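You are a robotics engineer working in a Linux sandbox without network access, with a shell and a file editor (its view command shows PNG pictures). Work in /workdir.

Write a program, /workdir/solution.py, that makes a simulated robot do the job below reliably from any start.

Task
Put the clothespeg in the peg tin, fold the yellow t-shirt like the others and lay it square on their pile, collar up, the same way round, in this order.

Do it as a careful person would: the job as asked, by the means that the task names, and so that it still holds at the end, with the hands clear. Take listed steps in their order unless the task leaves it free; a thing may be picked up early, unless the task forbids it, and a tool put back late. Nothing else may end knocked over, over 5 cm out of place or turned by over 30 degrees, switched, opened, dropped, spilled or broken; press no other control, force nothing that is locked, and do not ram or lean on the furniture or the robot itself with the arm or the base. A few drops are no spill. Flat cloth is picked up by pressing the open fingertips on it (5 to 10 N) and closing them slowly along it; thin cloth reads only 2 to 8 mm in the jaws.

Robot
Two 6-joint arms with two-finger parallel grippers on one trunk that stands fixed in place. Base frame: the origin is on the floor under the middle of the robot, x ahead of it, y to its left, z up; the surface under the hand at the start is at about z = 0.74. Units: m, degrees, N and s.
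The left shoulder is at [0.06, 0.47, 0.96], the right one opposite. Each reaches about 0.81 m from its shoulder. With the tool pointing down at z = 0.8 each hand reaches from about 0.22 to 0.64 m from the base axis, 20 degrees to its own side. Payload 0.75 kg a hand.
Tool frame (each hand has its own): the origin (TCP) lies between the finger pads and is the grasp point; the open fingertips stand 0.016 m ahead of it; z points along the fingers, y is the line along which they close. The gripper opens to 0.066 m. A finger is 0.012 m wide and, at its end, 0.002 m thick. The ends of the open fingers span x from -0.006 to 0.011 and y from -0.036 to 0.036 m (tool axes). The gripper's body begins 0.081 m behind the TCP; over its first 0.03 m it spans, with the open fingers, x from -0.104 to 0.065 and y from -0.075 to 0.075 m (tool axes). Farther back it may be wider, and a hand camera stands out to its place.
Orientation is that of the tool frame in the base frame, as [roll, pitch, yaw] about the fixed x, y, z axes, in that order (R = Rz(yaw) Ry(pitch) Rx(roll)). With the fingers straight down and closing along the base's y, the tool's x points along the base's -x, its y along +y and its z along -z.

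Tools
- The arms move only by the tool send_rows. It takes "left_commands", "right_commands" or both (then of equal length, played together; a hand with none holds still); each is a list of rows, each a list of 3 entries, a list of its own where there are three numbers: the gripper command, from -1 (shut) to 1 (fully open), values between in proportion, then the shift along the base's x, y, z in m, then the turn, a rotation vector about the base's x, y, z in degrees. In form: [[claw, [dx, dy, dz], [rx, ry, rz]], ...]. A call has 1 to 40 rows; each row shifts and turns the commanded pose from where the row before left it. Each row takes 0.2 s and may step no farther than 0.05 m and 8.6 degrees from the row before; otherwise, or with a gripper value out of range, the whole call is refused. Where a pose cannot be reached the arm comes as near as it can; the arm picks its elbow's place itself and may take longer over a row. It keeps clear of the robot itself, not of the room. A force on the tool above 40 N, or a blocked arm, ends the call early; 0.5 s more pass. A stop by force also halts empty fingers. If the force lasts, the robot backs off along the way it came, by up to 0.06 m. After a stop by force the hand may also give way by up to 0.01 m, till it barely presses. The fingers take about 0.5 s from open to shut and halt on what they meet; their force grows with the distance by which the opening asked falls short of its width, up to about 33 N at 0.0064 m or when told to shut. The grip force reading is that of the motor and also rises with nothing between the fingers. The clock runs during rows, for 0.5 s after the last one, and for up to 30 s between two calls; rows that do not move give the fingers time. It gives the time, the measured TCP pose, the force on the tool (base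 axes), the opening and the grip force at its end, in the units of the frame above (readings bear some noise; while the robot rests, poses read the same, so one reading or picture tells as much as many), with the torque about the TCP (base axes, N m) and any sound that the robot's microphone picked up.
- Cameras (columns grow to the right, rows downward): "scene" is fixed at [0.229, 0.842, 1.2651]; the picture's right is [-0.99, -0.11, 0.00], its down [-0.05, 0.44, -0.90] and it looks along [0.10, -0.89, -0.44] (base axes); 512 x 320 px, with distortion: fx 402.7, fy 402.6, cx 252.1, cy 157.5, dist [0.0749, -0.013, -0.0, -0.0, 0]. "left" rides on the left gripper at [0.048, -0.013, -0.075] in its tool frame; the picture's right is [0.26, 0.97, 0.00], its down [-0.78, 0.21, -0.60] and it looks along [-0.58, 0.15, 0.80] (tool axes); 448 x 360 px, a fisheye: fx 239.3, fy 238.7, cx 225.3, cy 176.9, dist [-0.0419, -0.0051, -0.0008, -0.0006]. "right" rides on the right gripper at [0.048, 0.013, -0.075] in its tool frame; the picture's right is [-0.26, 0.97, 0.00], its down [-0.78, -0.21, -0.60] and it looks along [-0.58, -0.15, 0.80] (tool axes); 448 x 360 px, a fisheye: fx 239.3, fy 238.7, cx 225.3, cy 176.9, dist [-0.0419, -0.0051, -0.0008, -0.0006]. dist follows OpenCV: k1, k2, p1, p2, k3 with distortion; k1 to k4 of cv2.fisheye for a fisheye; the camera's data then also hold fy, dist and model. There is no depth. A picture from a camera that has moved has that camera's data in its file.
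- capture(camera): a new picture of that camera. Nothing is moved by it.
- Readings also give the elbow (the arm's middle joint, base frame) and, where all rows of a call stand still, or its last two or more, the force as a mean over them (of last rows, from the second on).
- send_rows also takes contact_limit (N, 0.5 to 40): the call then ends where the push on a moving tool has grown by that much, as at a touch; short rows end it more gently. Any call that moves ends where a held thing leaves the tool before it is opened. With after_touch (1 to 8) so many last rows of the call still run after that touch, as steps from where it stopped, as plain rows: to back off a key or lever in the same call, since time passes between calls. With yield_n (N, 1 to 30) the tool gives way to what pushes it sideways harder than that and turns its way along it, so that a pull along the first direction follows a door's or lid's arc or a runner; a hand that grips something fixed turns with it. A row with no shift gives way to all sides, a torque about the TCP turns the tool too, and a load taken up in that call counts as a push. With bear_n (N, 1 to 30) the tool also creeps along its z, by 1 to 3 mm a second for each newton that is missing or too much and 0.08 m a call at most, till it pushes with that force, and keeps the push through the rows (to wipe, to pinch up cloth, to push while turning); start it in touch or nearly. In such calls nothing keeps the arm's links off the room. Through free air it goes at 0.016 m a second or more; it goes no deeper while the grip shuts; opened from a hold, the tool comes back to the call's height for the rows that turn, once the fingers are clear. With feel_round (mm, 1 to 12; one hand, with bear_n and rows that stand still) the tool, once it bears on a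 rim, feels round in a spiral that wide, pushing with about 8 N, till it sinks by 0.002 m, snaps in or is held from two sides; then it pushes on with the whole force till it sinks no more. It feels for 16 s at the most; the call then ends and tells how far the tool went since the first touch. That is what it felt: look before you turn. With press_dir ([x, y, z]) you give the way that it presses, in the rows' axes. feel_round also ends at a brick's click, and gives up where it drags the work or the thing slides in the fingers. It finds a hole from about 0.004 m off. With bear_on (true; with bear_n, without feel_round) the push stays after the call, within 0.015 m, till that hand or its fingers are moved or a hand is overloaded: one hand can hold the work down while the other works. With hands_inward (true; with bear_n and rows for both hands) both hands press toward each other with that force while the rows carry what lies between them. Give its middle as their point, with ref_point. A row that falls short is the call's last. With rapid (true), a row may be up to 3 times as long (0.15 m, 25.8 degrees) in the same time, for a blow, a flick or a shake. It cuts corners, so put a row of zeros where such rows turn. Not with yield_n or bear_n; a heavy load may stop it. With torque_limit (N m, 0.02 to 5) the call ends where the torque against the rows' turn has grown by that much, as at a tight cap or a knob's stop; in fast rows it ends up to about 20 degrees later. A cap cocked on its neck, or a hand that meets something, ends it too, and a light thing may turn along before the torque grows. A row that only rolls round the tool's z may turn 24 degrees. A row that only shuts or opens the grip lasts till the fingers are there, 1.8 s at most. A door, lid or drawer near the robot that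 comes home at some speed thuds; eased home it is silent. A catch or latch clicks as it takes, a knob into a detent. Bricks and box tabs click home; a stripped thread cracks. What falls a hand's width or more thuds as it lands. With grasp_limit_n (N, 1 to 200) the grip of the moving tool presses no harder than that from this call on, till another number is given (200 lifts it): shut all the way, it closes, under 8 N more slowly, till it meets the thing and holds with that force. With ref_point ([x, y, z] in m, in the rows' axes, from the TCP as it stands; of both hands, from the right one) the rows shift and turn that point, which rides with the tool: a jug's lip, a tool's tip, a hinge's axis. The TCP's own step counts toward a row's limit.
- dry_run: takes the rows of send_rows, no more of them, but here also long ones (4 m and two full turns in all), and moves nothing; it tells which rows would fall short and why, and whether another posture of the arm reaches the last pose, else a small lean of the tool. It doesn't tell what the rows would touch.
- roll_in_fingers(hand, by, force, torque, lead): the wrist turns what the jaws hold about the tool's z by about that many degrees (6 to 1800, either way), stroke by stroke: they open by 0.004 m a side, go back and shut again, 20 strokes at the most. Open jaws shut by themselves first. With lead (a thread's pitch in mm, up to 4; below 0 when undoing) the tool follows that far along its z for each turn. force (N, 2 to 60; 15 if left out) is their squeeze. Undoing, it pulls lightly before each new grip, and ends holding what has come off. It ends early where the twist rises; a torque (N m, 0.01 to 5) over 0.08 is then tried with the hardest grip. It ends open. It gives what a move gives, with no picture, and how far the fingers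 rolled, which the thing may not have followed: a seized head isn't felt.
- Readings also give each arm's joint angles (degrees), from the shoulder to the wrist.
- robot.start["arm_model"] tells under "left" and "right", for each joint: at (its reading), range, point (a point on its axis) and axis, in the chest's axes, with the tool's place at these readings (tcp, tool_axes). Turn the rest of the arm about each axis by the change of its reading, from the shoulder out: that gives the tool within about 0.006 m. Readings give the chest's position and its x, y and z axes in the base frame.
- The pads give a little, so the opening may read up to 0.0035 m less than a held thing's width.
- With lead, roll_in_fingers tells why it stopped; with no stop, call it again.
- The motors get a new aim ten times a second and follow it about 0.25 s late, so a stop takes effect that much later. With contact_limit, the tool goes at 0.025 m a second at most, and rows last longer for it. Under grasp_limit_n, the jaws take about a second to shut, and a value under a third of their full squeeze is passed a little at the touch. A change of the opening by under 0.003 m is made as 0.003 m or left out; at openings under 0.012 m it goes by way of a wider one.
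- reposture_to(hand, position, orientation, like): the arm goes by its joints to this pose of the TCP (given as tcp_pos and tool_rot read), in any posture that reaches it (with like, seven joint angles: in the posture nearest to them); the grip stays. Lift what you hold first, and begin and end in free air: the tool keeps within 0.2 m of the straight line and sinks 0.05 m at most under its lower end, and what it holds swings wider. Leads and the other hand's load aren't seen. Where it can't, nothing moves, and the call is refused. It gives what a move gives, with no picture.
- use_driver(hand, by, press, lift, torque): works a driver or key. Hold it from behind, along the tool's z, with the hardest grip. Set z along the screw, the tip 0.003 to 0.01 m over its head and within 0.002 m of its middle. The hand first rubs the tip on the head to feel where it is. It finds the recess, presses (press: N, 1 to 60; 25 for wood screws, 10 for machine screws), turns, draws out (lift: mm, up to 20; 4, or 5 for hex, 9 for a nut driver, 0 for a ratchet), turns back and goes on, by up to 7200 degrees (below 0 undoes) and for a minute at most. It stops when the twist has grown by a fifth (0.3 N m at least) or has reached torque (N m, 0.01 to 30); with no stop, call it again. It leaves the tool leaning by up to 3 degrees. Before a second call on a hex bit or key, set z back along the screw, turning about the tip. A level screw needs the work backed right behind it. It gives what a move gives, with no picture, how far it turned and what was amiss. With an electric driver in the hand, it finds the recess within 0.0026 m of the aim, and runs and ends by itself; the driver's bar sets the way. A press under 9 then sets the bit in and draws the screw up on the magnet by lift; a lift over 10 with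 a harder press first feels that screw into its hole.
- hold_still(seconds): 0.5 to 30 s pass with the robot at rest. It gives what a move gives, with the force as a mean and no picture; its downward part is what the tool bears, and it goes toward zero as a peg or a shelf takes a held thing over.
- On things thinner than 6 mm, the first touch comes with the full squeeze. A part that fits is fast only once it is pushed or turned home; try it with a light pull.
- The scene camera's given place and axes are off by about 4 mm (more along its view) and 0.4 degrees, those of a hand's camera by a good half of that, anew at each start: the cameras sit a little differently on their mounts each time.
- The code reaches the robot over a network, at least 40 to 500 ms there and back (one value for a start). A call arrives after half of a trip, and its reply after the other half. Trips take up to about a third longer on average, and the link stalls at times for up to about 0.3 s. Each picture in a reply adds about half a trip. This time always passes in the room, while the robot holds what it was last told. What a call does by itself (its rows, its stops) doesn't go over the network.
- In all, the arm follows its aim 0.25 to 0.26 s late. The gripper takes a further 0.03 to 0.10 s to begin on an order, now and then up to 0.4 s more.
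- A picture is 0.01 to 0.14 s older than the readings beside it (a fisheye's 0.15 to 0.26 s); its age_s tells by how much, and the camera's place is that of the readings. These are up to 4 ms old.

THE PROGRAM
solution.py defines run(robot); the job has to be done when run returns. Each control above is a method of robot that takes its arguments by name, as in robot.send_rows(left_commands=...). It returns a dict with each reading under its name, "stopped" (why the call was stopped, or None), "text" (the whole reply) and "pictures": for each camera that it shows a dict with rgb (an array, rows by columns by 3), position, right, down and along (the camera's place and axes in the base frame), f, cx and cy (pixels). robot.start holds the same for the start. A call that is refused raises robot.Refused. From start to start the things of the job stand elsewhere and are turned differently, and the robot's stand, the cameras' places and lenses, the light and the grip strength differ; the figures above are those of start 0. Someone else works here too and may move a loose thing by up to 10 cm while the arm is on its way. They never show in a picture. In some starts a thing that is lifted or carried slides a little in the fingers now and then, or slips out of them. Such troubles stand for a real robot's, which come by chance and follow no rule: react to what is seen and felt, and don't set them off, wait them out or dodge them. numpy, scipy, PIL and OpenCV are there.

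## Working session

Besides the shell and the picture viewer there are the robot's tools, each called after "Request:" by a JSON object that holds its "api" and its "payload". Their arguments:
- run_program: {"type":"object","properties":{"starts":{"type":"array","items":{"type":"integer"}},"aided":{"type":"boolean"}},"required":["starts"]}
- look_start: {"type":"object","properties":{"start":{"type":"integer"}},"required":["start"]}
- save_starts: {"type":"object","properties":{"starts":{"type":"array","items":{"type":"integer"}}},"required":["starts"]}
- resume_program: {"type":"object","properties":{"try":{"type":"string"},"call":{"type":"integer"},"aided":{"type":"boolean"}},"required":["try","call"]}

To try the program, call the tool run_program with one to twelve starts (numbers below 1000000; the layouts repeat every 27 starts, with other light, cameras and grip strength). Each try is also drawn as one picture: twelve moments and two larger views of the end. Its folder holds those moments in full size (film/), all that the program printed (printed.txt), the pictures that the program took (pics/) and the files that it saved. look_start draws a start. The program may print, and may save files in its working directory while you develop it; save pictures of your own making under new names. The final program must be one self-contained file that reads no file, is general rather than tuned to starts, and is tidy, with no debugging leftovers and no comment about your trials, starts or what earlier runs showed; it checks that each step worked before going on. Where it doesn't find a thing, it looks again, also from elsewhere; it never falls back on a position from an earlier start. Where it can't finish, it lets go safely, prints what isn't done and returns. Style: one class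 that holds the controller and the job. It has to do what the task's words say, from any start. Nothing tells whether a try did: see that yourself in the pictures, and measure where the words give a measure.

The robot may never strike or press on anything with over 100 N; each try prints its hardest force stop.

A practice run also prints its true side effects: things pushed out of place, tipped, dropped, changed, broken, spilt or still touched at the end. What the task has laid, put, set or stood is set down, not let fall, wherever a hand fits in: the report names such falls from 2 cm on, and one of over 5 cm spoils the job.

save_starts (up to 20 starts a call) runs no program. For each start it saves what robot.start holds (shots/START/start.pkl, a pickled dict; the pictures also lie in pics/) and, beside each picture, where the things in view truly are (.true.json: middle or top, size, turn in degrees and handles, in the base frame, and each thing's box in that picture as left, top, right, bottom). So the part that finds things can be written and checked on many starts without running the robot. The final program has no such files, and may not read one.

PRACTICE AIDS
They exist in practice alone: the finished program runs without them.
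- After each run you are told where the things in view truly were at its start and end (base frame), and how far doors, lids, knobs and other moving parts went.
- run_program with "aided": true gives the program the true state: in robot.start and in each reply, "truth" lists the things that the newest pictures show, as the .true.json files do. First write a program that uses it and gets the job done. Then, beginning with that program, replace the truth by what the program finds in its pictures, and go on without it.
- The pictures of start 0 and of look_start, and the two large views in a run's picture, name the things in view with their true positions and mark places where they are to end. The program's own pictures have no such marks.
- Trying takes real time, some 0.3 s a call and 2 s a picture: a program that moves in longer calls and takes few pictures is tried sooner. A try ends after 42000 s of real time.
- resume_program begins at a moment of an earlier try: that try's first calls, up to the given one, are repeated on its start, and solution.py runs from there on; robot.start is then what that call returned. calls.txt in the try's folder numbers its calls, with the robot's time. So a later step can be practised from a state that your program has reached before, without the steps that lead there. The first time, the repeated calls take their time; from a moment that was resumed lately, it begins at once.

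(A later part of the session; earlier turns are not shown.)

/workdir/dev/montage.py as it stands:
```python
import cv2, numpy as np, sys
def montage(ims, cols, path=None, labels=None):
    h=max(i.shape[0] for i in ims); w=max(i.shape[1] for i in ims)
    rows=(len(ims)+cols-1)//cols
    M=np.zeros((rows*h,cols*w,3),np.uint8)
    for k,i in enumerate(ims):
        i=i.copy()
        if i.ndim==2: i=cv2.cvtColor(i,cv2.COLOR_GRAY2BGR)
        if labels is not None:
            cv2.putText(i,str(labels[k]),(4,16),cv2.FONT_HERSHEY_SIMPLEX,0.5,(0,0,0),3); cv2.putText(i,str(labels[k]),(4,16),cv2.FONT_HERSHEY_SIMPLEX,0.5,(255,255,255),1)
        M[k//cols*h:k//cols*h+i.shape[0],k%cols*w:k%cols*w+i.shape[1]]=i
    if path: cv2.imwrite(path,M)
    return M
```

Request:
{"api": "run_program", "payload": {"starts": [0], "aided": true}}

```text
start 0: the program ran to its end; ended at 16 s after 17 calls; force stops 0; side effects: wash tee is still touched; picture: runs/004_start0/film.png
truly, at the start (base frame, m): clothespeg middle [0.305, 0.135, 0.748], turned 12.0 degrees; yellow t-shirt middle [0.44, 0.342, 0.777], its own corners (two of the hem, then the upper outer ends) [[0.42, 0.326, 0.745], [0.442, 0.374, 0.746], [0.43, 0.432, 0.745], [0.476, 0.283, 0.745]], the middle of its top edge [0.444, 0.368, 0.813], 18% lying open; washing tray middle [0.439, 0.35, 0.76], turned -106.0 degrees; folded green t-shirt middle [0.425, -0.335, 0.771], turned -91.0 degrees; folded blue t-shirt middle [0.435, -0.344, 0.75], turned -93.0 degrees
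truly, at the end (base frame, m): clothespeg middle [0.305, 0.135, 0.748], turned 12.0 degrees; wash tin top [0.684, -0.304, 0.744], turned -99.0 degrees; yellow t-shirt middle [0.465, 0.333, 1.042], its own corners (two of the hem, then the upper outer ends) [[0.477, 0.332, 0.826], [0.52, 0.363, 0.895], [0.429, 0.367, 1.017], [0.534, 0.344, 0.991]], the middle of its top edge [0.447, 0.33, 1.174], 10% lying open; folded green t-shirt middle [0.425, -0.335, 0.771], turned -91.0 degrees; folded blue t-shirt middle [0.435, -0.344, 0.75], turned -93.0 degrees; peg tin middle [0.684, -0.304, 0.762], turned -99.0 degrees; washing tray middle [0.439, 0.35, 0.76], turned -106.0 degrees
56]}, {'name': 'wash tin', 'top': [0.684, -0.304, 0.744], 'size': [0.154, 0.079], 'yaw': -99.0}, {'name': 'yellow t-shirt', 'centre': [0.467, 0.356, 1.043], 'corners': [[0.396, 0.405, 1.114], [0.387, 0.344, 0.887], [0.507, 0.301, 0.913], [0.53, 0.391, 0.987]], 'top_z': 1.209, 'own_corners': [[0.473, 0.343, 0.827], [0.518, 0.383, 0.893], [0.431, 0.388, 1.017], [0.535, 0.367, 0.991]], 'lies_open': 0.11, 'neck': [0.451, 0.358, 1.175]}, {'name': 'folded green t-shirt', 'centre': [0.425, -0.335, 0.771], 'size': [0.189, 0.229, 0.021], 'yaw': -91.0, 'tilt': 0, 'foot_top_z': [0.761, 0.782]}, {'name': 'folded blue t-shirt', 'centre': [0.435, -0.344, 0.75], 'size': [0.189, 0.229, 0.021], 'yaw': -93.0, 'tilt': 0, 'foot_top_z': [0.738, 0.762]}, {'name': 'peg tin', 'centre': [0.684, -0.304, 0.762], 'size': [0.16, 0.085, 0.045], 'yaw': -99.0, 'tilt': 0, 'foot_top_z': [0.74, 0.785]}, {'name': 'washing tray', 'centre': [0.439, 0.35, 0.76], 'size': [0.23, 0.27, 0.04], 'yaw': -106.0, 'tilt': 0, 'foot_top_z': [0.74, 0.78]}]
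cap right real 6.6 None
left [0.42 0.05 1.25] -> [0.4475, 0.3306, 1.1909] [-179.9, -0.1, 179.8] [-5.9, 2.5, -5.6] 0.0055 None clock 15.1 real 13.6 []
right [ 0.35 -0.35  1.  ] -> [0.3548, -0.2274, 0.9939] [173.7, 28.0, -98.7] [3.1, 2.3, 0.0] 0.0659 None clock 15.1 real 13.6 []
cap scene real 2.7 None
[{'name': 'clothespeg', 'centre': [0.305, 0.135, 0.748], 'size': [0.111, 0.016, 0.016], 'yaw': 12.0, 'tilt': 0, 'foot_top_z': [0.74, 0.756]}, {'name': 'wash tin', 'top': [0.684, -0.304, 0.744], 'size': [0.154, 0.079], 'yaw': -99.0}, {'name': 'yellow t-shirt', 'centre': [0.464, 0.32, 1.043], 'corners': [[0.395, 0.378, 1.112], [0.394, 0.29, 0.879], [0.501, 0.255, 0.915], [0.526, 0.356, 1.007]], 'top_z': 1.208, 'own_corners': [[0.466, 0.292, 0.827], [0.518, 0.333, 0.892], [0.43, 0.352, 1.014], [0.533, 0.324, 0.99]], 'lies_open': 0.12, 'neck': [0.447, 0.33, 1.174]}, {'name': 'folded green t-shirt', 'centre': [0.425, -0.335, 0.771], 'size': [0.189, 0.229, 0.021], 'yaw': -91.0, 'tilt': 0, 'foot_top_z': [0.761, 0.782]}, {'name': 'folded blue t-shirt', 'centre': [0.435, -0.344, 0.75], 'size': [0.189, 0.229, 0.021], 'yaw': -93.0, 'tilt': 0, 'foot_top_z': [0.738, 0.762]}, {'name': 'peg tin', 'centre': [0.684, -0.304, 0.762], 'size': [0.16, 0.085, 0.045], 'yaw': -99.0, 'tilt': 0, 'foot_top_z': [0.74, 0.785]}, {'name': 'washing tray', 'centre': [0.439, 0.35, 0.76], 'size': [0.23, 0.27, 0.04], 'yaw': -106.0, 'tilt': 0, 'foot_top_z': [0.74, 0.78]}]
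cap right real 6.0 None
```

```bash
cd /workdir; ls -R runs/004_start0; cut -c1-400 runs/004_start0/printed.txt; cat runs/004_start0/calls.txt | cut -c1-250
```

```text
runs/004_start0:
calls.txt
film
film.png
pics
printed.txt
solution.py

runs/004_start0/film:
00_0s.png
01_0s.png
02_6s.png
03_6s.png
04_14s.png
05_14s.png
06_14s.png
07_14s.png
08_15s.png
09_15s.png
10_16s.png
11_16s.png

runs/004_start0/pics:
000_left.json
000_left.png
000_right.json
000_right.png
000_scene.json
000_scene.png
002_right.json
002_right.png
003_left.json
003_left.png
005_right.json
005_right.png
006_left.json
006_left.png
009_left.json
009_left.png
011_left.json
011_left.png
015_scene.json
015_scene.png
016_right.json
016_right.png
018_scene.json
018_scene.png
019_right.json
019_right.png
/workdir/runs/004_start0 3.13.15 (main, Aug  5 2026, 12:25:43) [GCC 15.3.0] ['Refused', 'start']
left [0.36 0.34 0.98] -> [0.3573, 0.3391, 0.9801] [179.9, -24.9, -179.8] [-3.3, 1.2, -0.8] 0.0659 None clock 2.4 real 6.3 []
right [ 0.36  -0.335  0.98 ] -> [0.3605, -0.3318, 0.9846] [179.2, -25.2, 179.5] [4.5, 1.8, -0.4] 0.0659 None clock 2.4 real 6.3 []
clock: 2.4
left_tcp_pos: [0.3573, 0.3391, 0.9801]
left_tool_rot: [179.9, -24.9, -179.8]
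left_contact_force: [-3.3, 1.2, -0.8]
left_torque: [0.07, -0.07, 0.04]
left_gripper_width: 0.0659
left_gripper_force: 0.1
left_joint angles: [18.9, 10.9, 0.0, 95.1, 7.9, 97.8, 18.5]
left_elbow: [0.169, 0.4331, 1.243]
right_tcp_pos: [0.3605, -0.3318, 0.9846]
right_tool_rot: [179.2, -25.2, 179.5]
right_contact_force: [4.5, 1.8, -0.4]
right_torque: [0.04, -0.01, -0.07]
right_gripper_width: 0.0659
right_gripper_force: 0.0
right_joint angles: [19.3, 11.6, 0.0, 93.3, 9.1, 98.7, 19.4]
right_elbow: [0.1719, -0.431, 1.242]
left joints allow a turn about the tool's z of: [190.0, -150.0]
right joints allow a turn about the tool's z of: [150.0, -190.0]
chest position: [-0.0001, 0.0001, 0.96]
chest axes: [[1.0, 0.0, 0.0], [0.0, 1.0, 0.0], [0.0, 0.0, 1.0]]
dict_keys(['stopped', 'text', 'clock', 'left_tcp_pos', 'left_tool_rot', 'left_contact_force', 'left_torque', 'left_gripper_width', 'left_gripper_force', 'left_joint angles', 'left_elbow', 'right_tcp_pos', 'right_tool_rot', 'right_contact_force', 'right_torque', 'right_gripper_width', 'right_gripper_force', 'right_joint angles', 'right_elbow', "left joints allow a turn about the tool's z of", "righ
cap right real 2.0 None
taken dict_keys(['stopped', 'text', 'taken', 'truth', 'pictures'])
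[{'name': 'clothespeg', 'centre': [0.305, 0.135, 0.748], 'size': [0.111, 0.016, 0.016], 'yaw': 12.0, 'tilt': 0, 'foot_top_z': [0.74, 0.756]}, {'name': 'wash tin', 'top': [0.684, -0.304, 0.744], 'size': [0.154, 0.079], 'yaw': -99.0}, {'name': 'yellow t-shirt', 'centre': [0.44, 0.342, 0.777], 'corners': [[0.433, 0.452, 0.748], [0.34, 0.378, 0.746], [0.379, 0.266, 0.747], [0.537, 0.31, 0.784]], 'top_
cap left real 4.2 None
left [0.4  0.34 0.92] -> [0.3949, 0.3389, 0.9199] [-179.9, -25.2, -179.8] [-3.4, 1.5, 0.0] 0.0659 None clock 4.3 real 3.5 []
right [ 0.4   -0.335  0.88 ] -> [0.3954, -0.3328, 0.891] [179.0, -24.8, 179.9] [-1.7, -0.2, 0.2] 0.0659 None clock 4.3 real 3.5 []
cap right real 1.7 None
cap left real 2.0 None
left [0.45 0.36 0.92] -> [0.4491, 0.3567, 0.9133] [179.9, -1.0, 179.4] [4.2, -1.4, -0.1] 0.0659 None clock 6.4 real 3.9 []
cap left real 2.6 None
left [0.45 0.36 0.82] -> [0.4499, 0.3562, 0.8232] [-179.8, 0.3, 179.5] [0.9, 0.6, 2.6] 0.0659 None clock 7.9 real 26.5 []
cap left real 17.9 None
left [0.45 0.36 0.82] -> [0.4488, 0.3565, 0.821] [-179.8, 0.3, 179.6] [0.5, -0.4, 1.2] 0.0055 None clock 10.4 real 90.0 []
left [0.45 0.36 1.25] -> [0.4517, 0.3573, 1.192] [-179.9, -0.3, 179.7] [-6.9, 1.1, -5.8] 0.0055 None clock 13.7 real 115.4 []
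right [ 0.35 -0.2   1.  ] -> [0.3552, -0.2113, 0.9934] [174.0, 26.3, -98.9] [3.0, 2.1, 0.1] 0.0659 None clock 13.7 real 115.4 []
cap scene real 6.3 None
[{'name': 'clothespeg', 'centre': [0.305, 0.135, 0.748], 'size': [0.111, 0.016, 0.016], 'yaw': 12.0, 'tilt': 0, 'foot_top_z': [0.74, 0.756]}, {'name': 'wash tin', 'top': [0.684, -0.304, 0.744], 'size': [0.154, 0.079], 'yaw': -99.0}, {'name': 'yellow t-shirt', 'centre': [0.467, 0.356, 1.043], 'corners': [[0.396, 0.405, 1.114], [0.387, 0.344, 0.887], [0.507, 0.301, 0.913], [0.53, 0.391, 0.987]], 'to
cap right real 6.6 None
left [0.42 0.05 1.25] -> [0.4475, 0.3306, 1.1909] [-179.9, -0.1, 179.8] [-5.9, 2.5, -5.6] 0.0055 None clock 15.1 real 13.6 []
right [ 0.35 -0.35  1.  ] -> [0.3548, -0.2274, 0.9939] [173.7, 28.0, -98.7] [3.1, 2.3, 0.0] 0.0659 None clock 15.1 real 13.6 []
cap scene real 2.7 None
[{'name': 'clothespeg', 'centre': [0.305, 0.135, 0.748], 'size': [0.111, 0.016, 0.016], 'yaw': 12.0, 'tilt': 0, 'foot_top_z': [0.74, 0.756]}, {'name': 'wash tin', 'top': [0.684, -0.304, 0.744], 'size': [0.154, 0.079], 'yaw': -99.0}, {'name': 'yellow t-shirt', 'centre': [0.464, 0.32, 1.043], 'corners': [[0.395, 0.378, 1.112], [0.394, 0.29, 0.879], [0.501, 0.255, 0.915], [0.526, 0.356, 1.007]], 'top
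cap right real 6.0 None
1 2.4 s send_rows
2 2.6 s capture
3 2.9 s capture
4 4.3 s send_rows
5 4.4 s capture
6 4.7 s capture
7 6.4 s send_rows
8 6.6 s capture
9 7.9 s send_rows
10 8.1 s capture
11 10.4 s send_rows
12 13.7 s send_rows
13 13.8 s capture
14 14.1 s capture
15 15.1 s send_rows
16 15.3 s capture
17 15.6 s capture
```

View /workdir/runs/004_start0/film.png

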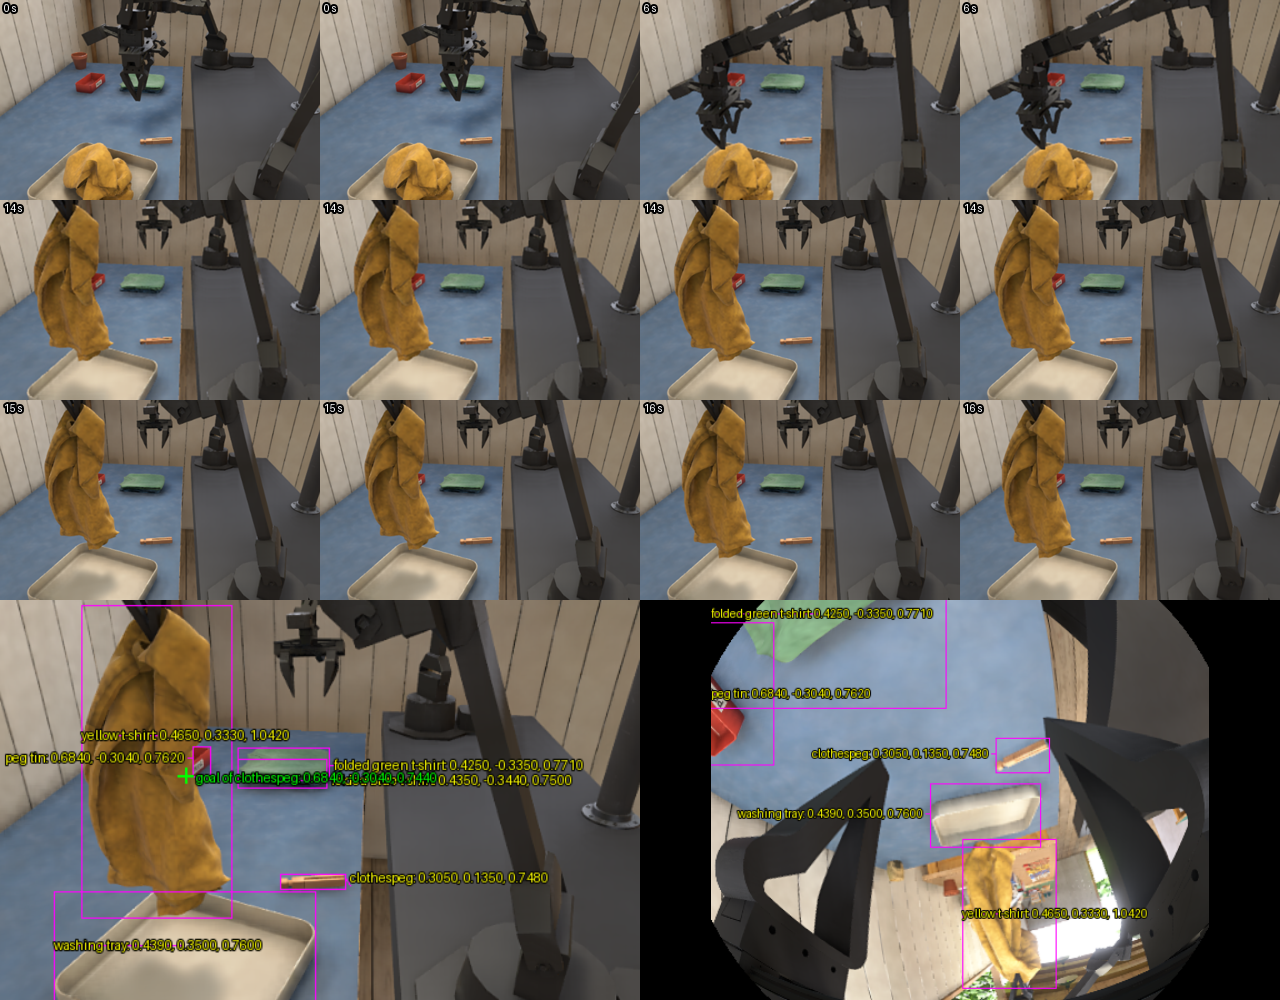

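```bash
cd /workdir; python3 -c "
import sys; sys.path.insert(0,'dev')
from montage import *
L=['002_right','005_right','003_left','006_left','009_left','011_left']
montage([cv2.resize(cv2.imread(f'runs/004_start0/pics/{s}.png'),None,fx=1.5,fy=1.5,interpolation=cv2.INTER_CUBIC) for s in L],3,'dev/out/m.png',L)
"
```

```text
(no output)
```

View /workdir/dev/out/m.png

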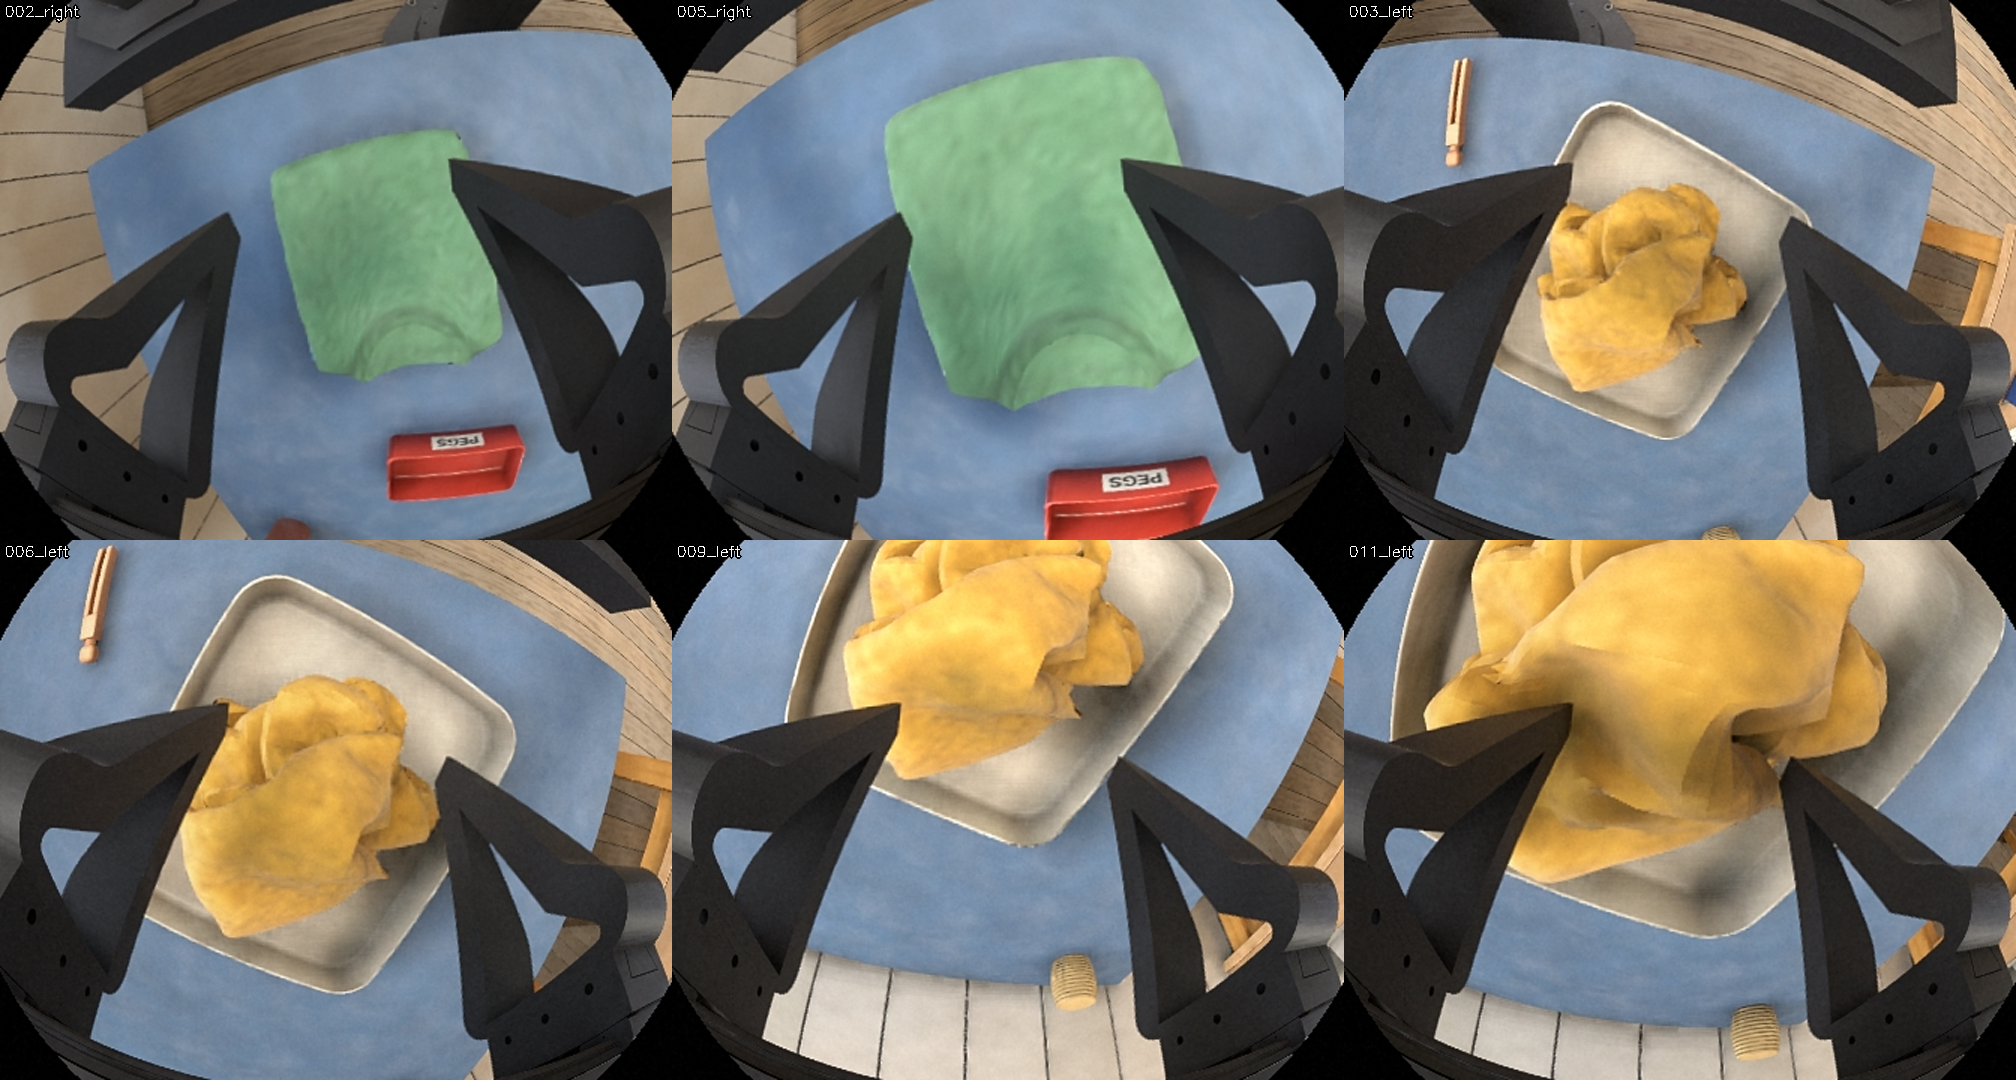

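```bash
cd /workdir; which gcc g++ cc clang tcc rustc go make as ld; python3 -m pip list 2>/dev/null | head -40; lscpu | egrep 'Model name|Flags' | cut -c1-900
python3 -c "
import pickle, numpy as np
for s in range(0,27,3):
    d=pickle.load(open(f'shots/{s}/start.pkl','rb'))
    m=d['arm_model']['left']; P=np.array(m['point'])
    print(s, m['point'][1], d['arm_model']['right']['point'][1], d['chest position'], [round(float(np.linalg.norm(P[i]-P[j])),4) for i,j in((1,3),(3,5))], round(float(np.linalg.norm(P[5]-m['tcp'])),4), m['at'], m['range'][1], d['pictures']['left']['f'])
"
```

```text
0 [0.06, 0.47, 0.0] [0.06, -0.47, 0.0] [-0.0001, 0.0001, 0.96] [0.3058, 0.3] 0.1997 [28.39, -10.27, 0.0, 106.88, -0.03, 84.5, 28.24] [-104.0, 70.0] 239.3
3 [0.06, 0.47, 0.0] [0.06, -0.47, 0.0] [-0.0001, 0.0, 0.9601] [0.3059, 0.3001] 0.1997 [26.39, 13.26, 0.0, 80.57, -0.09, 87.43, 26.12] [-104.0, 70.0] 239.3
6 [0.06, 0.47, 0.0] [0.06, -0.47, 0.0] [0.0001, -0.0002, 0.96] [0.3059, 0.3] 0.1997 [7.64, -6.63, 0.0, 105.75, -0.1, 81.91, 7.59] [-104.0, 70.0] 239.3
9 [0.06, 0.47, 0.0] [0.06, -0.47, 0.0] [-0.0002, 0.0, 0.9601] [0.3058, 0.3] 0.1997 [50.45, 8.91, 0.0, 84.91, -0.01, 87.37, 50.19] [-104.0, 70.0] 239.3
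12 [0.06, 0.47, 0.0] [0.06, -0.47, 0.0] [0.0, -0.0, 0.9598] [0.3058, 0.3] 0.1997 [50.24, 7.51, 0.0, 84.31, 0.02, 89.47, 50.01] [-104.0, 70.0] 239.3
15 [0.06, 0.47, 0.0] [0.06, -0.47, 0.0] [-0.0, -0.0001, 0.9599] [0.3059, 0.3001] 0.1997 [39.59, 4.19, 0.0, 93.25, -0.02, 83.82, 39.46] [-104.0, 70.0] 239.3
18 [0.06, 0.47, 0.0] [0.06, -0.47, 0.0] [-0.0001, -0.0002, 0.9602] [0.3059, 0.3] 0.1997 [27.7, -11.06, 0.0, 101.59, 0.04, 90.51, 27.66] [-104.0, 70.0] 239.3
21 [0.06, 0.47, 0.0] [0.06, -0.47, 0.0] [-0.0001, 0.0, 0.96] [0.3058, 0.3] 0.1997 [39.92, 5.23, 0.0, 80.19, 0.12, 95.77, 39.7] [-104.0, 70.0] 239.3
24 [0.06, 0.47, 0.0] [0.06, -0.47, 0.0] [0.0002, -0.0, 0.9601] [0.3059, 0.3] 0.1998 [52.08, 17.93, 0.0, 71.1, 0.14, 92.31, 51.77] [-104.0, 70.0] 239.3which: no gcc in (/usr/local/sbin:/usr/local/bin:/usr/sbin:/usr/bin:/sbin:/bin)
which: no g++ in (/usr/local/sbin:/usr/local/bin:/usr/sbin:/usr/bin:/sbin:/bin)
which: no cc in (/usr/local/sbin:/usr/local/bin:/usr/sbin:/usr/bin:/sbin:/bin)
which: no clang in (/usr/local/sbin:/usr/local/bin:/usr/sbin:/usr/bin:/sbin:/bin)
which: no tcc in (/usr/local/sbin:/usr/local/bin:/usr/sbin:/usr/bin:/sbin:/bin)
which: no rustc in (/usr/local/sbin:/usr/local/bin:/usr/sbin:/usr/bin:/sbin:/bin)
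which: no go in (/usr/local/sbin:/usr/local/bin:/usr/sbin:/usr/bin:/sbin:/bin)
which: no make in (/usr/local/sbin:/usr/local/bin:/usr/sbin:/usr/bin:/sbin:/bin)
which: no as in (/usr/local/sbin:/usr/local/bin:/usr/sbin:/usr/bin:/sbin:/bin)
which: no ld in (/usr/local/sbin:/usr/local/bin:/usr/sbin:/usr/bin:/sbin:/bin)
bash: lscpu: command not found
```

```bash
cd /workdir; cat > dev/lib.py <<'E'
import numpy as np, time, cv2, pickle, json
from scipy.spatial.transform import Rotation as Rot
TABLE=0.74
SIDE={'left':1,'right':-1}
DOWN=np.diag([-1.0,1.0,-1.0])
FLANGE=np.array([[0,0,1.],[0,1,0],[-1,0,0]])
UPPER,FORE,HAND,BEND=0.3058,0.3,0.1997,np.radians(11.27)
def rx(a): c,s=np.cos(a),np.sin(a); return np.array([[1,0,0],[0,c,-s],[0,s,c]])
def ry(a): c,s=np.cos(a),np.sin(a); return np.array([[c,0,s],[0,1,0],[-s,0,c]])
def rz(a): c,s=np.cos(a),np.sin(a); return np.array([[c,-s,0],[s,c,0],[0,0,1]])
def shoulder(h): return np.array([0.06,0.47*SIDE[h],0.96])
def fk(h,q):
    s=SIDE[h]; A=rz(-s*q[0]); e=shoulder(h)+A@ry(q[1]+BEND)@[0,0,UPPER]
    B=A@ry(q[1]+q[2]-np.pi/2); w=e+B[:,0]*FORE
    C=B@rx(-s*q[3])@ry(q[4])@rx(-s*q[5])
    return w+C[:,0]*HAND, C@FLANGE
def ik(h,p,R):
    s=SIDE[h]; w=np.asarray(p)-R[:,2]*HAND-shoulder(h); d=np.linalg.norm(w)
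    if d>UPPER+FORE: return None
    head=np.arctan2(w[1],w[0]); r=np.hypot(w[0],w[1])
    a=np.arccos(np.clip((UPPER**2+d*d-FORE**2)/(2*UPPER*d),-1,1)); b=np.arccos(np.clip((UPPER**2+FORE**2-d*d)/(2*UPPER*FORE),-1,1))
    up=np.arctan2(r,w[2])-a; q1=up-BEND; q2=np.pi-b+BEND
    M=(rz(head)@ry(q1+q2-np.pi/2)).T@R@FLANGE.T
    q4=np.arccos(np.clip(M[0,0],-1,1)); q3=np.arctan2(M[1,0],-M[2,0]); q5=np.arctan2(M[0,1],M[0,2])
    return np.array([-s*head,q1,q2,-s*q3,q4,-s*q5])
def ori(yaw=0,lean=0,azim=0):
    a=np.radians(azim)
    return Rot.from_rotvec(np.radians(lean)*np.array([np.sin(a),-np.cos(a),0])).as_matrix()@rz(np.radians(yaw))@DOWN
def heading(h,p): d=np.asarray(p)[:2]-shoulder(h)[:2]; return np.degrees(np.arctan2(d[1],d[0]))
def ok(h,p,R,reach=0.585):
    q=ik(h,p,R)
    if q is None or np.linalg.norm(np.asarray(p)-R[:,2]*HAND-shoulder(h))>reach: return False
    q=np.degrees(q)
    return -100<q[1]<67 and q[2]<172 and abs(q[3])<120 and 12<q[4]<121 and abs(q[5])<170
def free_ori(h,p,yaw=0,least=0):
    az=heading(h,p)
    for lean in np.arange(least,100,3):
        R=ori(yaw,lean,az)
        if ok(h,p,R): return R
def joints(r,h): return np.radians(np.array(r[h+'_joint angles'])[[0,1,3,4,5,6]])
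class Cam:
    def __init__(s,d,rgb=None):
        s.rgb=d.get('rgb',rgb); s.pos=np.array(d['position'],float)
        R=np.array([d['right'],d['down'],d['along']],float).T; u,_,v=np.linalg.svd(R); s.R=u@v
        s.K=np.array([[d['f'],0,d['cx']],[0,d.get('fy',d['f']),d['cy']],[0,0,1.]]); s.D=np.array(d['dist'],float); s.fish=d['model']=='fisheye'
    def project(s,P):
        P=np.asarray(P,float); c=(P-s.pos)@s.R; x,y,z=c[...,0],c[...,1],c[...,2]; r=np.hypot(x,y)+1e-12; D=s.D
        if s.fish:
            t=np.arctan2(r,z); t2=np.minimum(t*t,2.2); k=t*(1+t2*(D[0]+t2*(D[1]+t2*(D[2]+t2*D[3]))))/r
        else:
            z=np.maximum(z,1e-3); r2=np.minimum((r/z)**2,2); k=(1+r2*(D[0]+r2*(D[1]+r2*D[4])))/z
        return np.stack([s.K[0,0]*x*k+s.K[0,2],s.K[1,1]*y*k+s.K[1,2]],-1)
    def rays(s,uv):
        uv=np.asarray(uv,float); x=(uv[...,0]-s.K[0,2])/s.K[0,0]; y=(uv[...,1]-s.K[1,2])/s.K[1,1]; d=np.hypot(x,y)+1e-12; t=d.copy(); D=s.D
        for _ in range(12):
            t2=np.minimum(t*t,2.2)
            t=d/(1+t2*(D[0]+t2*(D[1]+t2*(D[2]+t2*D[3])))) if s.fish else d/(1+t2*(D[0]+t2*(D[1]+t2*D[4])))
        if not s.fish: t=np.arctan(t)
        return np.stack([x/d*np.sin(t),y/d*np.sin(t),np.cos(t)],-1)@s.R.T
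    def plane(s,uv,z):
        v=s.rays(uv); return s.pos+v*((z-s.pos[2])/np.minimum(v[...,2],-1e-6))[...,None]
    def ortho(s,z=TABLE,x=(0.15,0.95),y=(-0.7,0.7),res=0.002):
        X,Y=np.meshgrid(np.arange(x[1],x[0],-res),np.arange(y[1],y[0],-res),indexing='ij')
        uv=s.project(np.stack([X,Y,np.full_like(X,z)],-1)).astype(np.float32)
        return cv2.remap(s.rgb,uv[...,0],uv[...,1],cv2.INTER_CUBIC)
def load(path):
    path=path.replace('.png','')
    return Cam(json.load(open(path+'.json')),cv2.imread(path+'.png')[...,::-1].copy())
class Ctl:
    def __init__(s,robot):
        s.r=robot; s.last=robot.start; s.t0=time.time(); s.log=[]; s.truth={}
        s.p={}; s.R={}; s.g={}
        for h in SIDE:
            s.sync(h); s.g[h]=1 if s.last[h+'_gripper_width']>0.02 else -1
        s.note(s.last)
    def note(s,r):
        for t in r.get('truth',[]) or []: s.truth[t['name']]=t
    def pos(s,h): return np.array(s.last[h+'_tcp_pos'])
    def rot(s,h): return Rot.from_euler('xyz',s.last[h+'_tool_rot'],degrees=True).as_matrix()
    def sync(s,h): s.p[h]=s.pos(h); s.R[h]=s.rot(h)
    def move(s,*ways,step=0.048,turn=8.4,**kw):
        """ways: dicts hand->(p,R,g) (None keeps), optional n/step"""
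        hands=[h for h in SIDE if any(h in w for w in ways)]; rows={h:[] for h in hands}
        for w in ways:
            n=w.get('n',1); d={}
            for h in hands:
                p,R,g=w.get(h,(None,None,None))
                p=s.p[h] if p is None else np.array(p,float); R=s.R[h] if R is None else R; g=s.g[h] if g is None else g
                if not ok(h,p,R,0.604): print('   !! unreachable?',h,p.round(3),None if ik(h,p,R) is None else np.degrees(ik(h,p,R)).round())
                dp=p-s.p[h]; dr=Rot.from_matrix(R@s.R[h].T).as_rotvec(degrees=True); d[h]=(dp,dr,s.g[h],g)
                n=max(n,int(np.ceil(np.linalg.norm(dp)/w.get('step',step)-1e-6)),int(np.ceil(np.linalg.norm(dr)/turn-1e-6)))
                s.p[h],s.R[h],s.g[h]=p,R,g
            for h in hands:
                dp,dr,g0,g=d[h]
                rows[h]+=[[float(g0+(g-g0)*(i+1)/n if w.get('ramp') else g),(dp/n).tolist(),(dr/n).tolist()] for i in range(n)]
        t=time.time(); N=len(rows[hands[0]])
        for i in range(0,N,40):
            s.last=s.r.send_rows(**{h+'_commands':rows[h][i:i+40] for h in hands},**kw); s.note(s.last)
            if s.last['stopped']: break
        L=s.last
        print('[%.1f s, %d rows, real %.0f]'%(L['clock'],N,time.time()-t),kw,L['stopped'] or '')
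        extra=[l for l in L['text'].split('\n') if not l.startswith(('clock','left_','right_','chest','left joints','right joints'))]
        if extra: print('    ',extra)
        for h in hands:
            print('   ',h,s.p[h].round(3),'err',((s.pos(h)-s.p[h])*1000).round(),'rot err %.1f'%np.degrees(Rot.from_matrix(s.rot(h)@s.R[h].T).magnitude()),'F',L[h+'_contact_force'],'w',L[h+'_gripper_width'],flush=True)
            if L['stopped'] or np.linalg.norm(s.pos(h)-s.p[h])>0.04: s.sync(h)
        return L
    def cap(s,c,tag=''):
        r=s.r.capture(camera=c); s.note(r)
        s.log.append(dict(cam=c,tag=tag,pic=r['pictures'][c],state={k:v for k,v in s.last.items() if k not in('pictures','text','arm_model')},truth=dict(s.truth)))
        pickle.dump(s.log,open('log.pkl','wb'))
        y=s.truth.get('yellow t-shirt')
        if y: print('cap',c,tag,{k:y[k] for k in('own_corners','neck','top_z','lies_open')},flush=True)
        return Cam(r['pictures'][c])
E
python3 -c "
import sys; sys.path.insert(0,'dev')
from lib import *
for s in range(0,27,5):
    d=pickle.load(open(f'shots/{s}/start.pkl','rb'))
    for h in SIDE:
        q=joints(d,h); p,R=fk(h,q); R0=Rot.from_euler('xyz',d[h+'_tool_rot'],degrees=True).as_matrix()
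        c=Cam(d['pictures'][h])
        print(h,((p-d[h+'_tcp_pos'])*1000).round(1),np.degrees(Rot.from_matrix(R@R0.T).magnitude()).round(2),np.degrees(ik(h,p,R)-q).round(2), (R0.T@(c.pos-d[h+'_tcp_pos'])).round(4), Rot.from_matrix(R0.T@c.R).as_rotvec(degrees=True).round(2))
print('min lean for left at z=.755')
for x in np.arange(0.8,0.24,-0.05):
    row=[]
    for y in np.arange(0.4,-0.31,-0.05):
        R=free_ori('left',[x,y,0.755]); row.append('  -' if R is None else '%3d'%np.degrees(np.arccos(-R[2,2])))
    print('%.2f'%x,' '.join(row))
print('    ',' '.join('%3d'%(y*100) for y in np.arange(0.4,-0.31,-0.05)))
"

```

```text
left [ 0.  -0.4  0.2] 0.14 [-0. -0. -0.  0.  0. -0.] [ 0.0482 -0.0125 -0.0753] [-31.13 -23.97  72.4 ]
right [-0.   0.2  0.1] 0.14 [-0. -0.  0.  0.  0. -0.] [ 0.0475  0.0127 -0.0761] [-25.68 -33.29 100.76]
left [-0.3 -0.1  0.3] 0.1 [ 0. -0.  0. -0.  0.  0.] [ 0.0487 -0.013  -0.0752] [-31.11 -24.    72.51]
right [-0.4  0.3 -0.3] 0.11 [ 0. -0.  0.  0. -0.  0.] [ 0.0481  0.0129 -0.0764] [-25.66 -33.46 100.85]
left [-0.1 -0.3 -0.1] 0.11 [-0.  0. -0.  0.  0.  0.] [ 0.0478 -0.013  -0.0752] [-31.13 -24.16  72.49]
right [-0.   0.2  0.4] 0.1 [ 0. -0. -0. -0.  0.  0.] [ 0.0476  0.0126 -0.0759] [-25.68 -33.51 100.8 ]
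left [ 0.1  0.  -0.3] 0.11 [ 0. -0.  0. -0.  0.  0.] [ 0.0467 -0.0124 -0.0753] [-31.15 -23.93  72.44]
right [-0.4  0.2 -0.2] 0.1 [ 0.  0. -0.  0. -0.  0.] [ 0.0482  0.0126 -0.0763] [-25.7  -33.39 100.75]
left [ 0.2 -0.2  0. ] 0.13 [-0. -0. -0. -0.  0. -0.] [ 0.048  -0.0132 -0.0753] [-31.09 -23.97  72.44]
right [-0.3  0.5  0.1] 0.07 [ 0. -0.  0.  0. -0.  0.] [ 0.0477  0.0127 -0.0764] [-25.63 -33.42 100.78]
left [-0.  -0.2 -0.4] 0.06 [-0.  0. -0.  0.  0.  0.] [ 0.0477 -0.012  -0.0749] [-31.08 -23.96  72.45]
right [-0.1  0.3 -0.1] 0.18 [ 0. -0. -0. -0.  0.  0.] [ 0.0478  0.0125 -0.0763] [-25.58 -33.25 100.84]
min lean for left at z=.755
0.80   -   -   -   -   -   -   -   -   -   -   -   -   -   -   -
0.75  35  39  45   -   -   -   -   -   -   -   -   -   -   -   -
0.70  17  20  23  29  36  48   -   -   -   -   -   -   -   -   -
0.65   3   6   8  15  21  27  36   -   -   -   -   -   -   -   -
0.60   0   0   0   0   6  15  20  32  48   -   -   -   -   -   -
0.55   0   0   0   0   0   3   8  17  29  48   -   -   -   -   -
0.50   0   0   0   0   0   0   0   8  17  29   -   -   -   -   -
0.45   0   0   0   0   0   0   0   0   8  20  32   -   -   -   -
0.40   0   0   0   0   0   0   0   0   0  12  24  42   -   -   -
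0.35   0   0   0   0   0   0   0   0   0   3  17  32   -   -   -
0.30   0   0   0   0   0   0   0   0   0   0  12  23  45   -   -
0.25   0   0   0   0   0   0   0   0   0   0   6  20  36   -   -
      40  35  30  25  20  15  10   5   0  -4  -9 -14 -19 -24 -29
```

```bash
cd /workdir; cat > solution.py <<'E'
import sys; sys.path.insert(0,'/workdir/dev')
from lib import *
def wrap(a,p=360): return (a+p/2)%p-p/2
def view(h,p,lean,roll):
    az=heading(h,p); return (p,ori(az+roll,lean,az),None)
def run(robot):
    c=Ctl(robot); print('begin',time.time())
    c.move({'left':([0.36,0.25,1.0],ori(0,-20),1),'right':([0.36,-0.25,1.0],ori(0,-20),1)})
    c.cap('left'); c.cap('right'); c.cap('scene')
    T=c.truth
    peg=T['clothespeg']; p=np.array(peg['centre'])
    R=ori(wrap(peg['yaw']+20,180)-20)
    c.move({'left':(p+[0,0,0.12],R,1)}); c.cap('left')
    c.move({'left':([p[0],p[1],0.762],R,1)}); c.cap('left')
    c.move({'left':(None,None,-1)})
    c.move({'left':(p+[0,0,0.2],R,-1)},{'left':([0.55,0.58,0.95],ori(0),-1)},{'left':([0.66,0.58,0.80],ori(0,12),-1)},{'left':([0.66,0.58,0.765],ori(0,12),-1)})
    c.move({'left':(None,None,0.3)})
    y=np.array(T['yellow t-shirt']['centre']); tr=T['washing tray']; a=np.radians(tr['yaw']+106)
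    g=y+rz(a)@[0.01,0.018,0]
    c.move({'left':([0.62,0.55,0.95],ori(0,12),1)},{'left':([g[0],g[1],0.93],ori(0),1)})
    c.cap('left')
    c.move({'left':([g[0],g[1],0.825],None,1)},{'left':(None,None,-1),'n':2})
    p=[g[0],g[1],1.22]
    mid=(tr['centre'][1]-0.14+T['folded green t-shirt']['centre'][1]+0.11)/2
    print('mid',mid)
    c.move({'left':(p,ori(0,30,0),-1)},{'left':([0.36,mid+0.05,1.2],ori(0,30,-40),-1),'right':([0.33,-0.3,0.98],ori(50,20,50),1)})
    c.cap('right'); c.cap('scene')
    if tr['centre'][1]>0.45:
        c.move({'left':([0.36,mid+0.05,1.08],ori(0,10,-40),-1)},{'left':([0.66,mid+0.05,0.79],ori(0,30,-30),-1)})
    elif tr['centre'][0]>0.5:
        c.move({'left':([0.62,mid+0.05,1.10],ori(0,45,-30),-1)},{'left':([0.30,mid+0.05,0.79],ori(0,0,-30),-1)})
    else:
        c.move({'left':([0.42,-0.1,1.10],ori(0,45,-55),-1)},{'left':([0.45,0.17,0.79],ori(0,0,-30),-1)})
    c.move({'left':(None,None,1),'n':2},{'left':(c.p['left']+[0,0,0.1],None,1)})
    c.move({'left':([0.38,mid+0.2,1.1],ori(-40,0),1),'right':([0.38,mid-0.25,1.1],ori(40,0),1)})
    c.cap('left'); c.cap('right'); c.cap('scene')
    c.move({'left':view('left',[0.48,mid+0.08,1.15],25,-80),'right':([0.33,-0.3,1.1],ori(0,0),1)},{'left':view('left',[0.48,mid+0.08,1.15],25,-165)})
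    c.cap('left')
    c.move({'left':(None,None,-1)}); c.cap('left')
    print('end',time.time())
E
```

```text
(no output)
```

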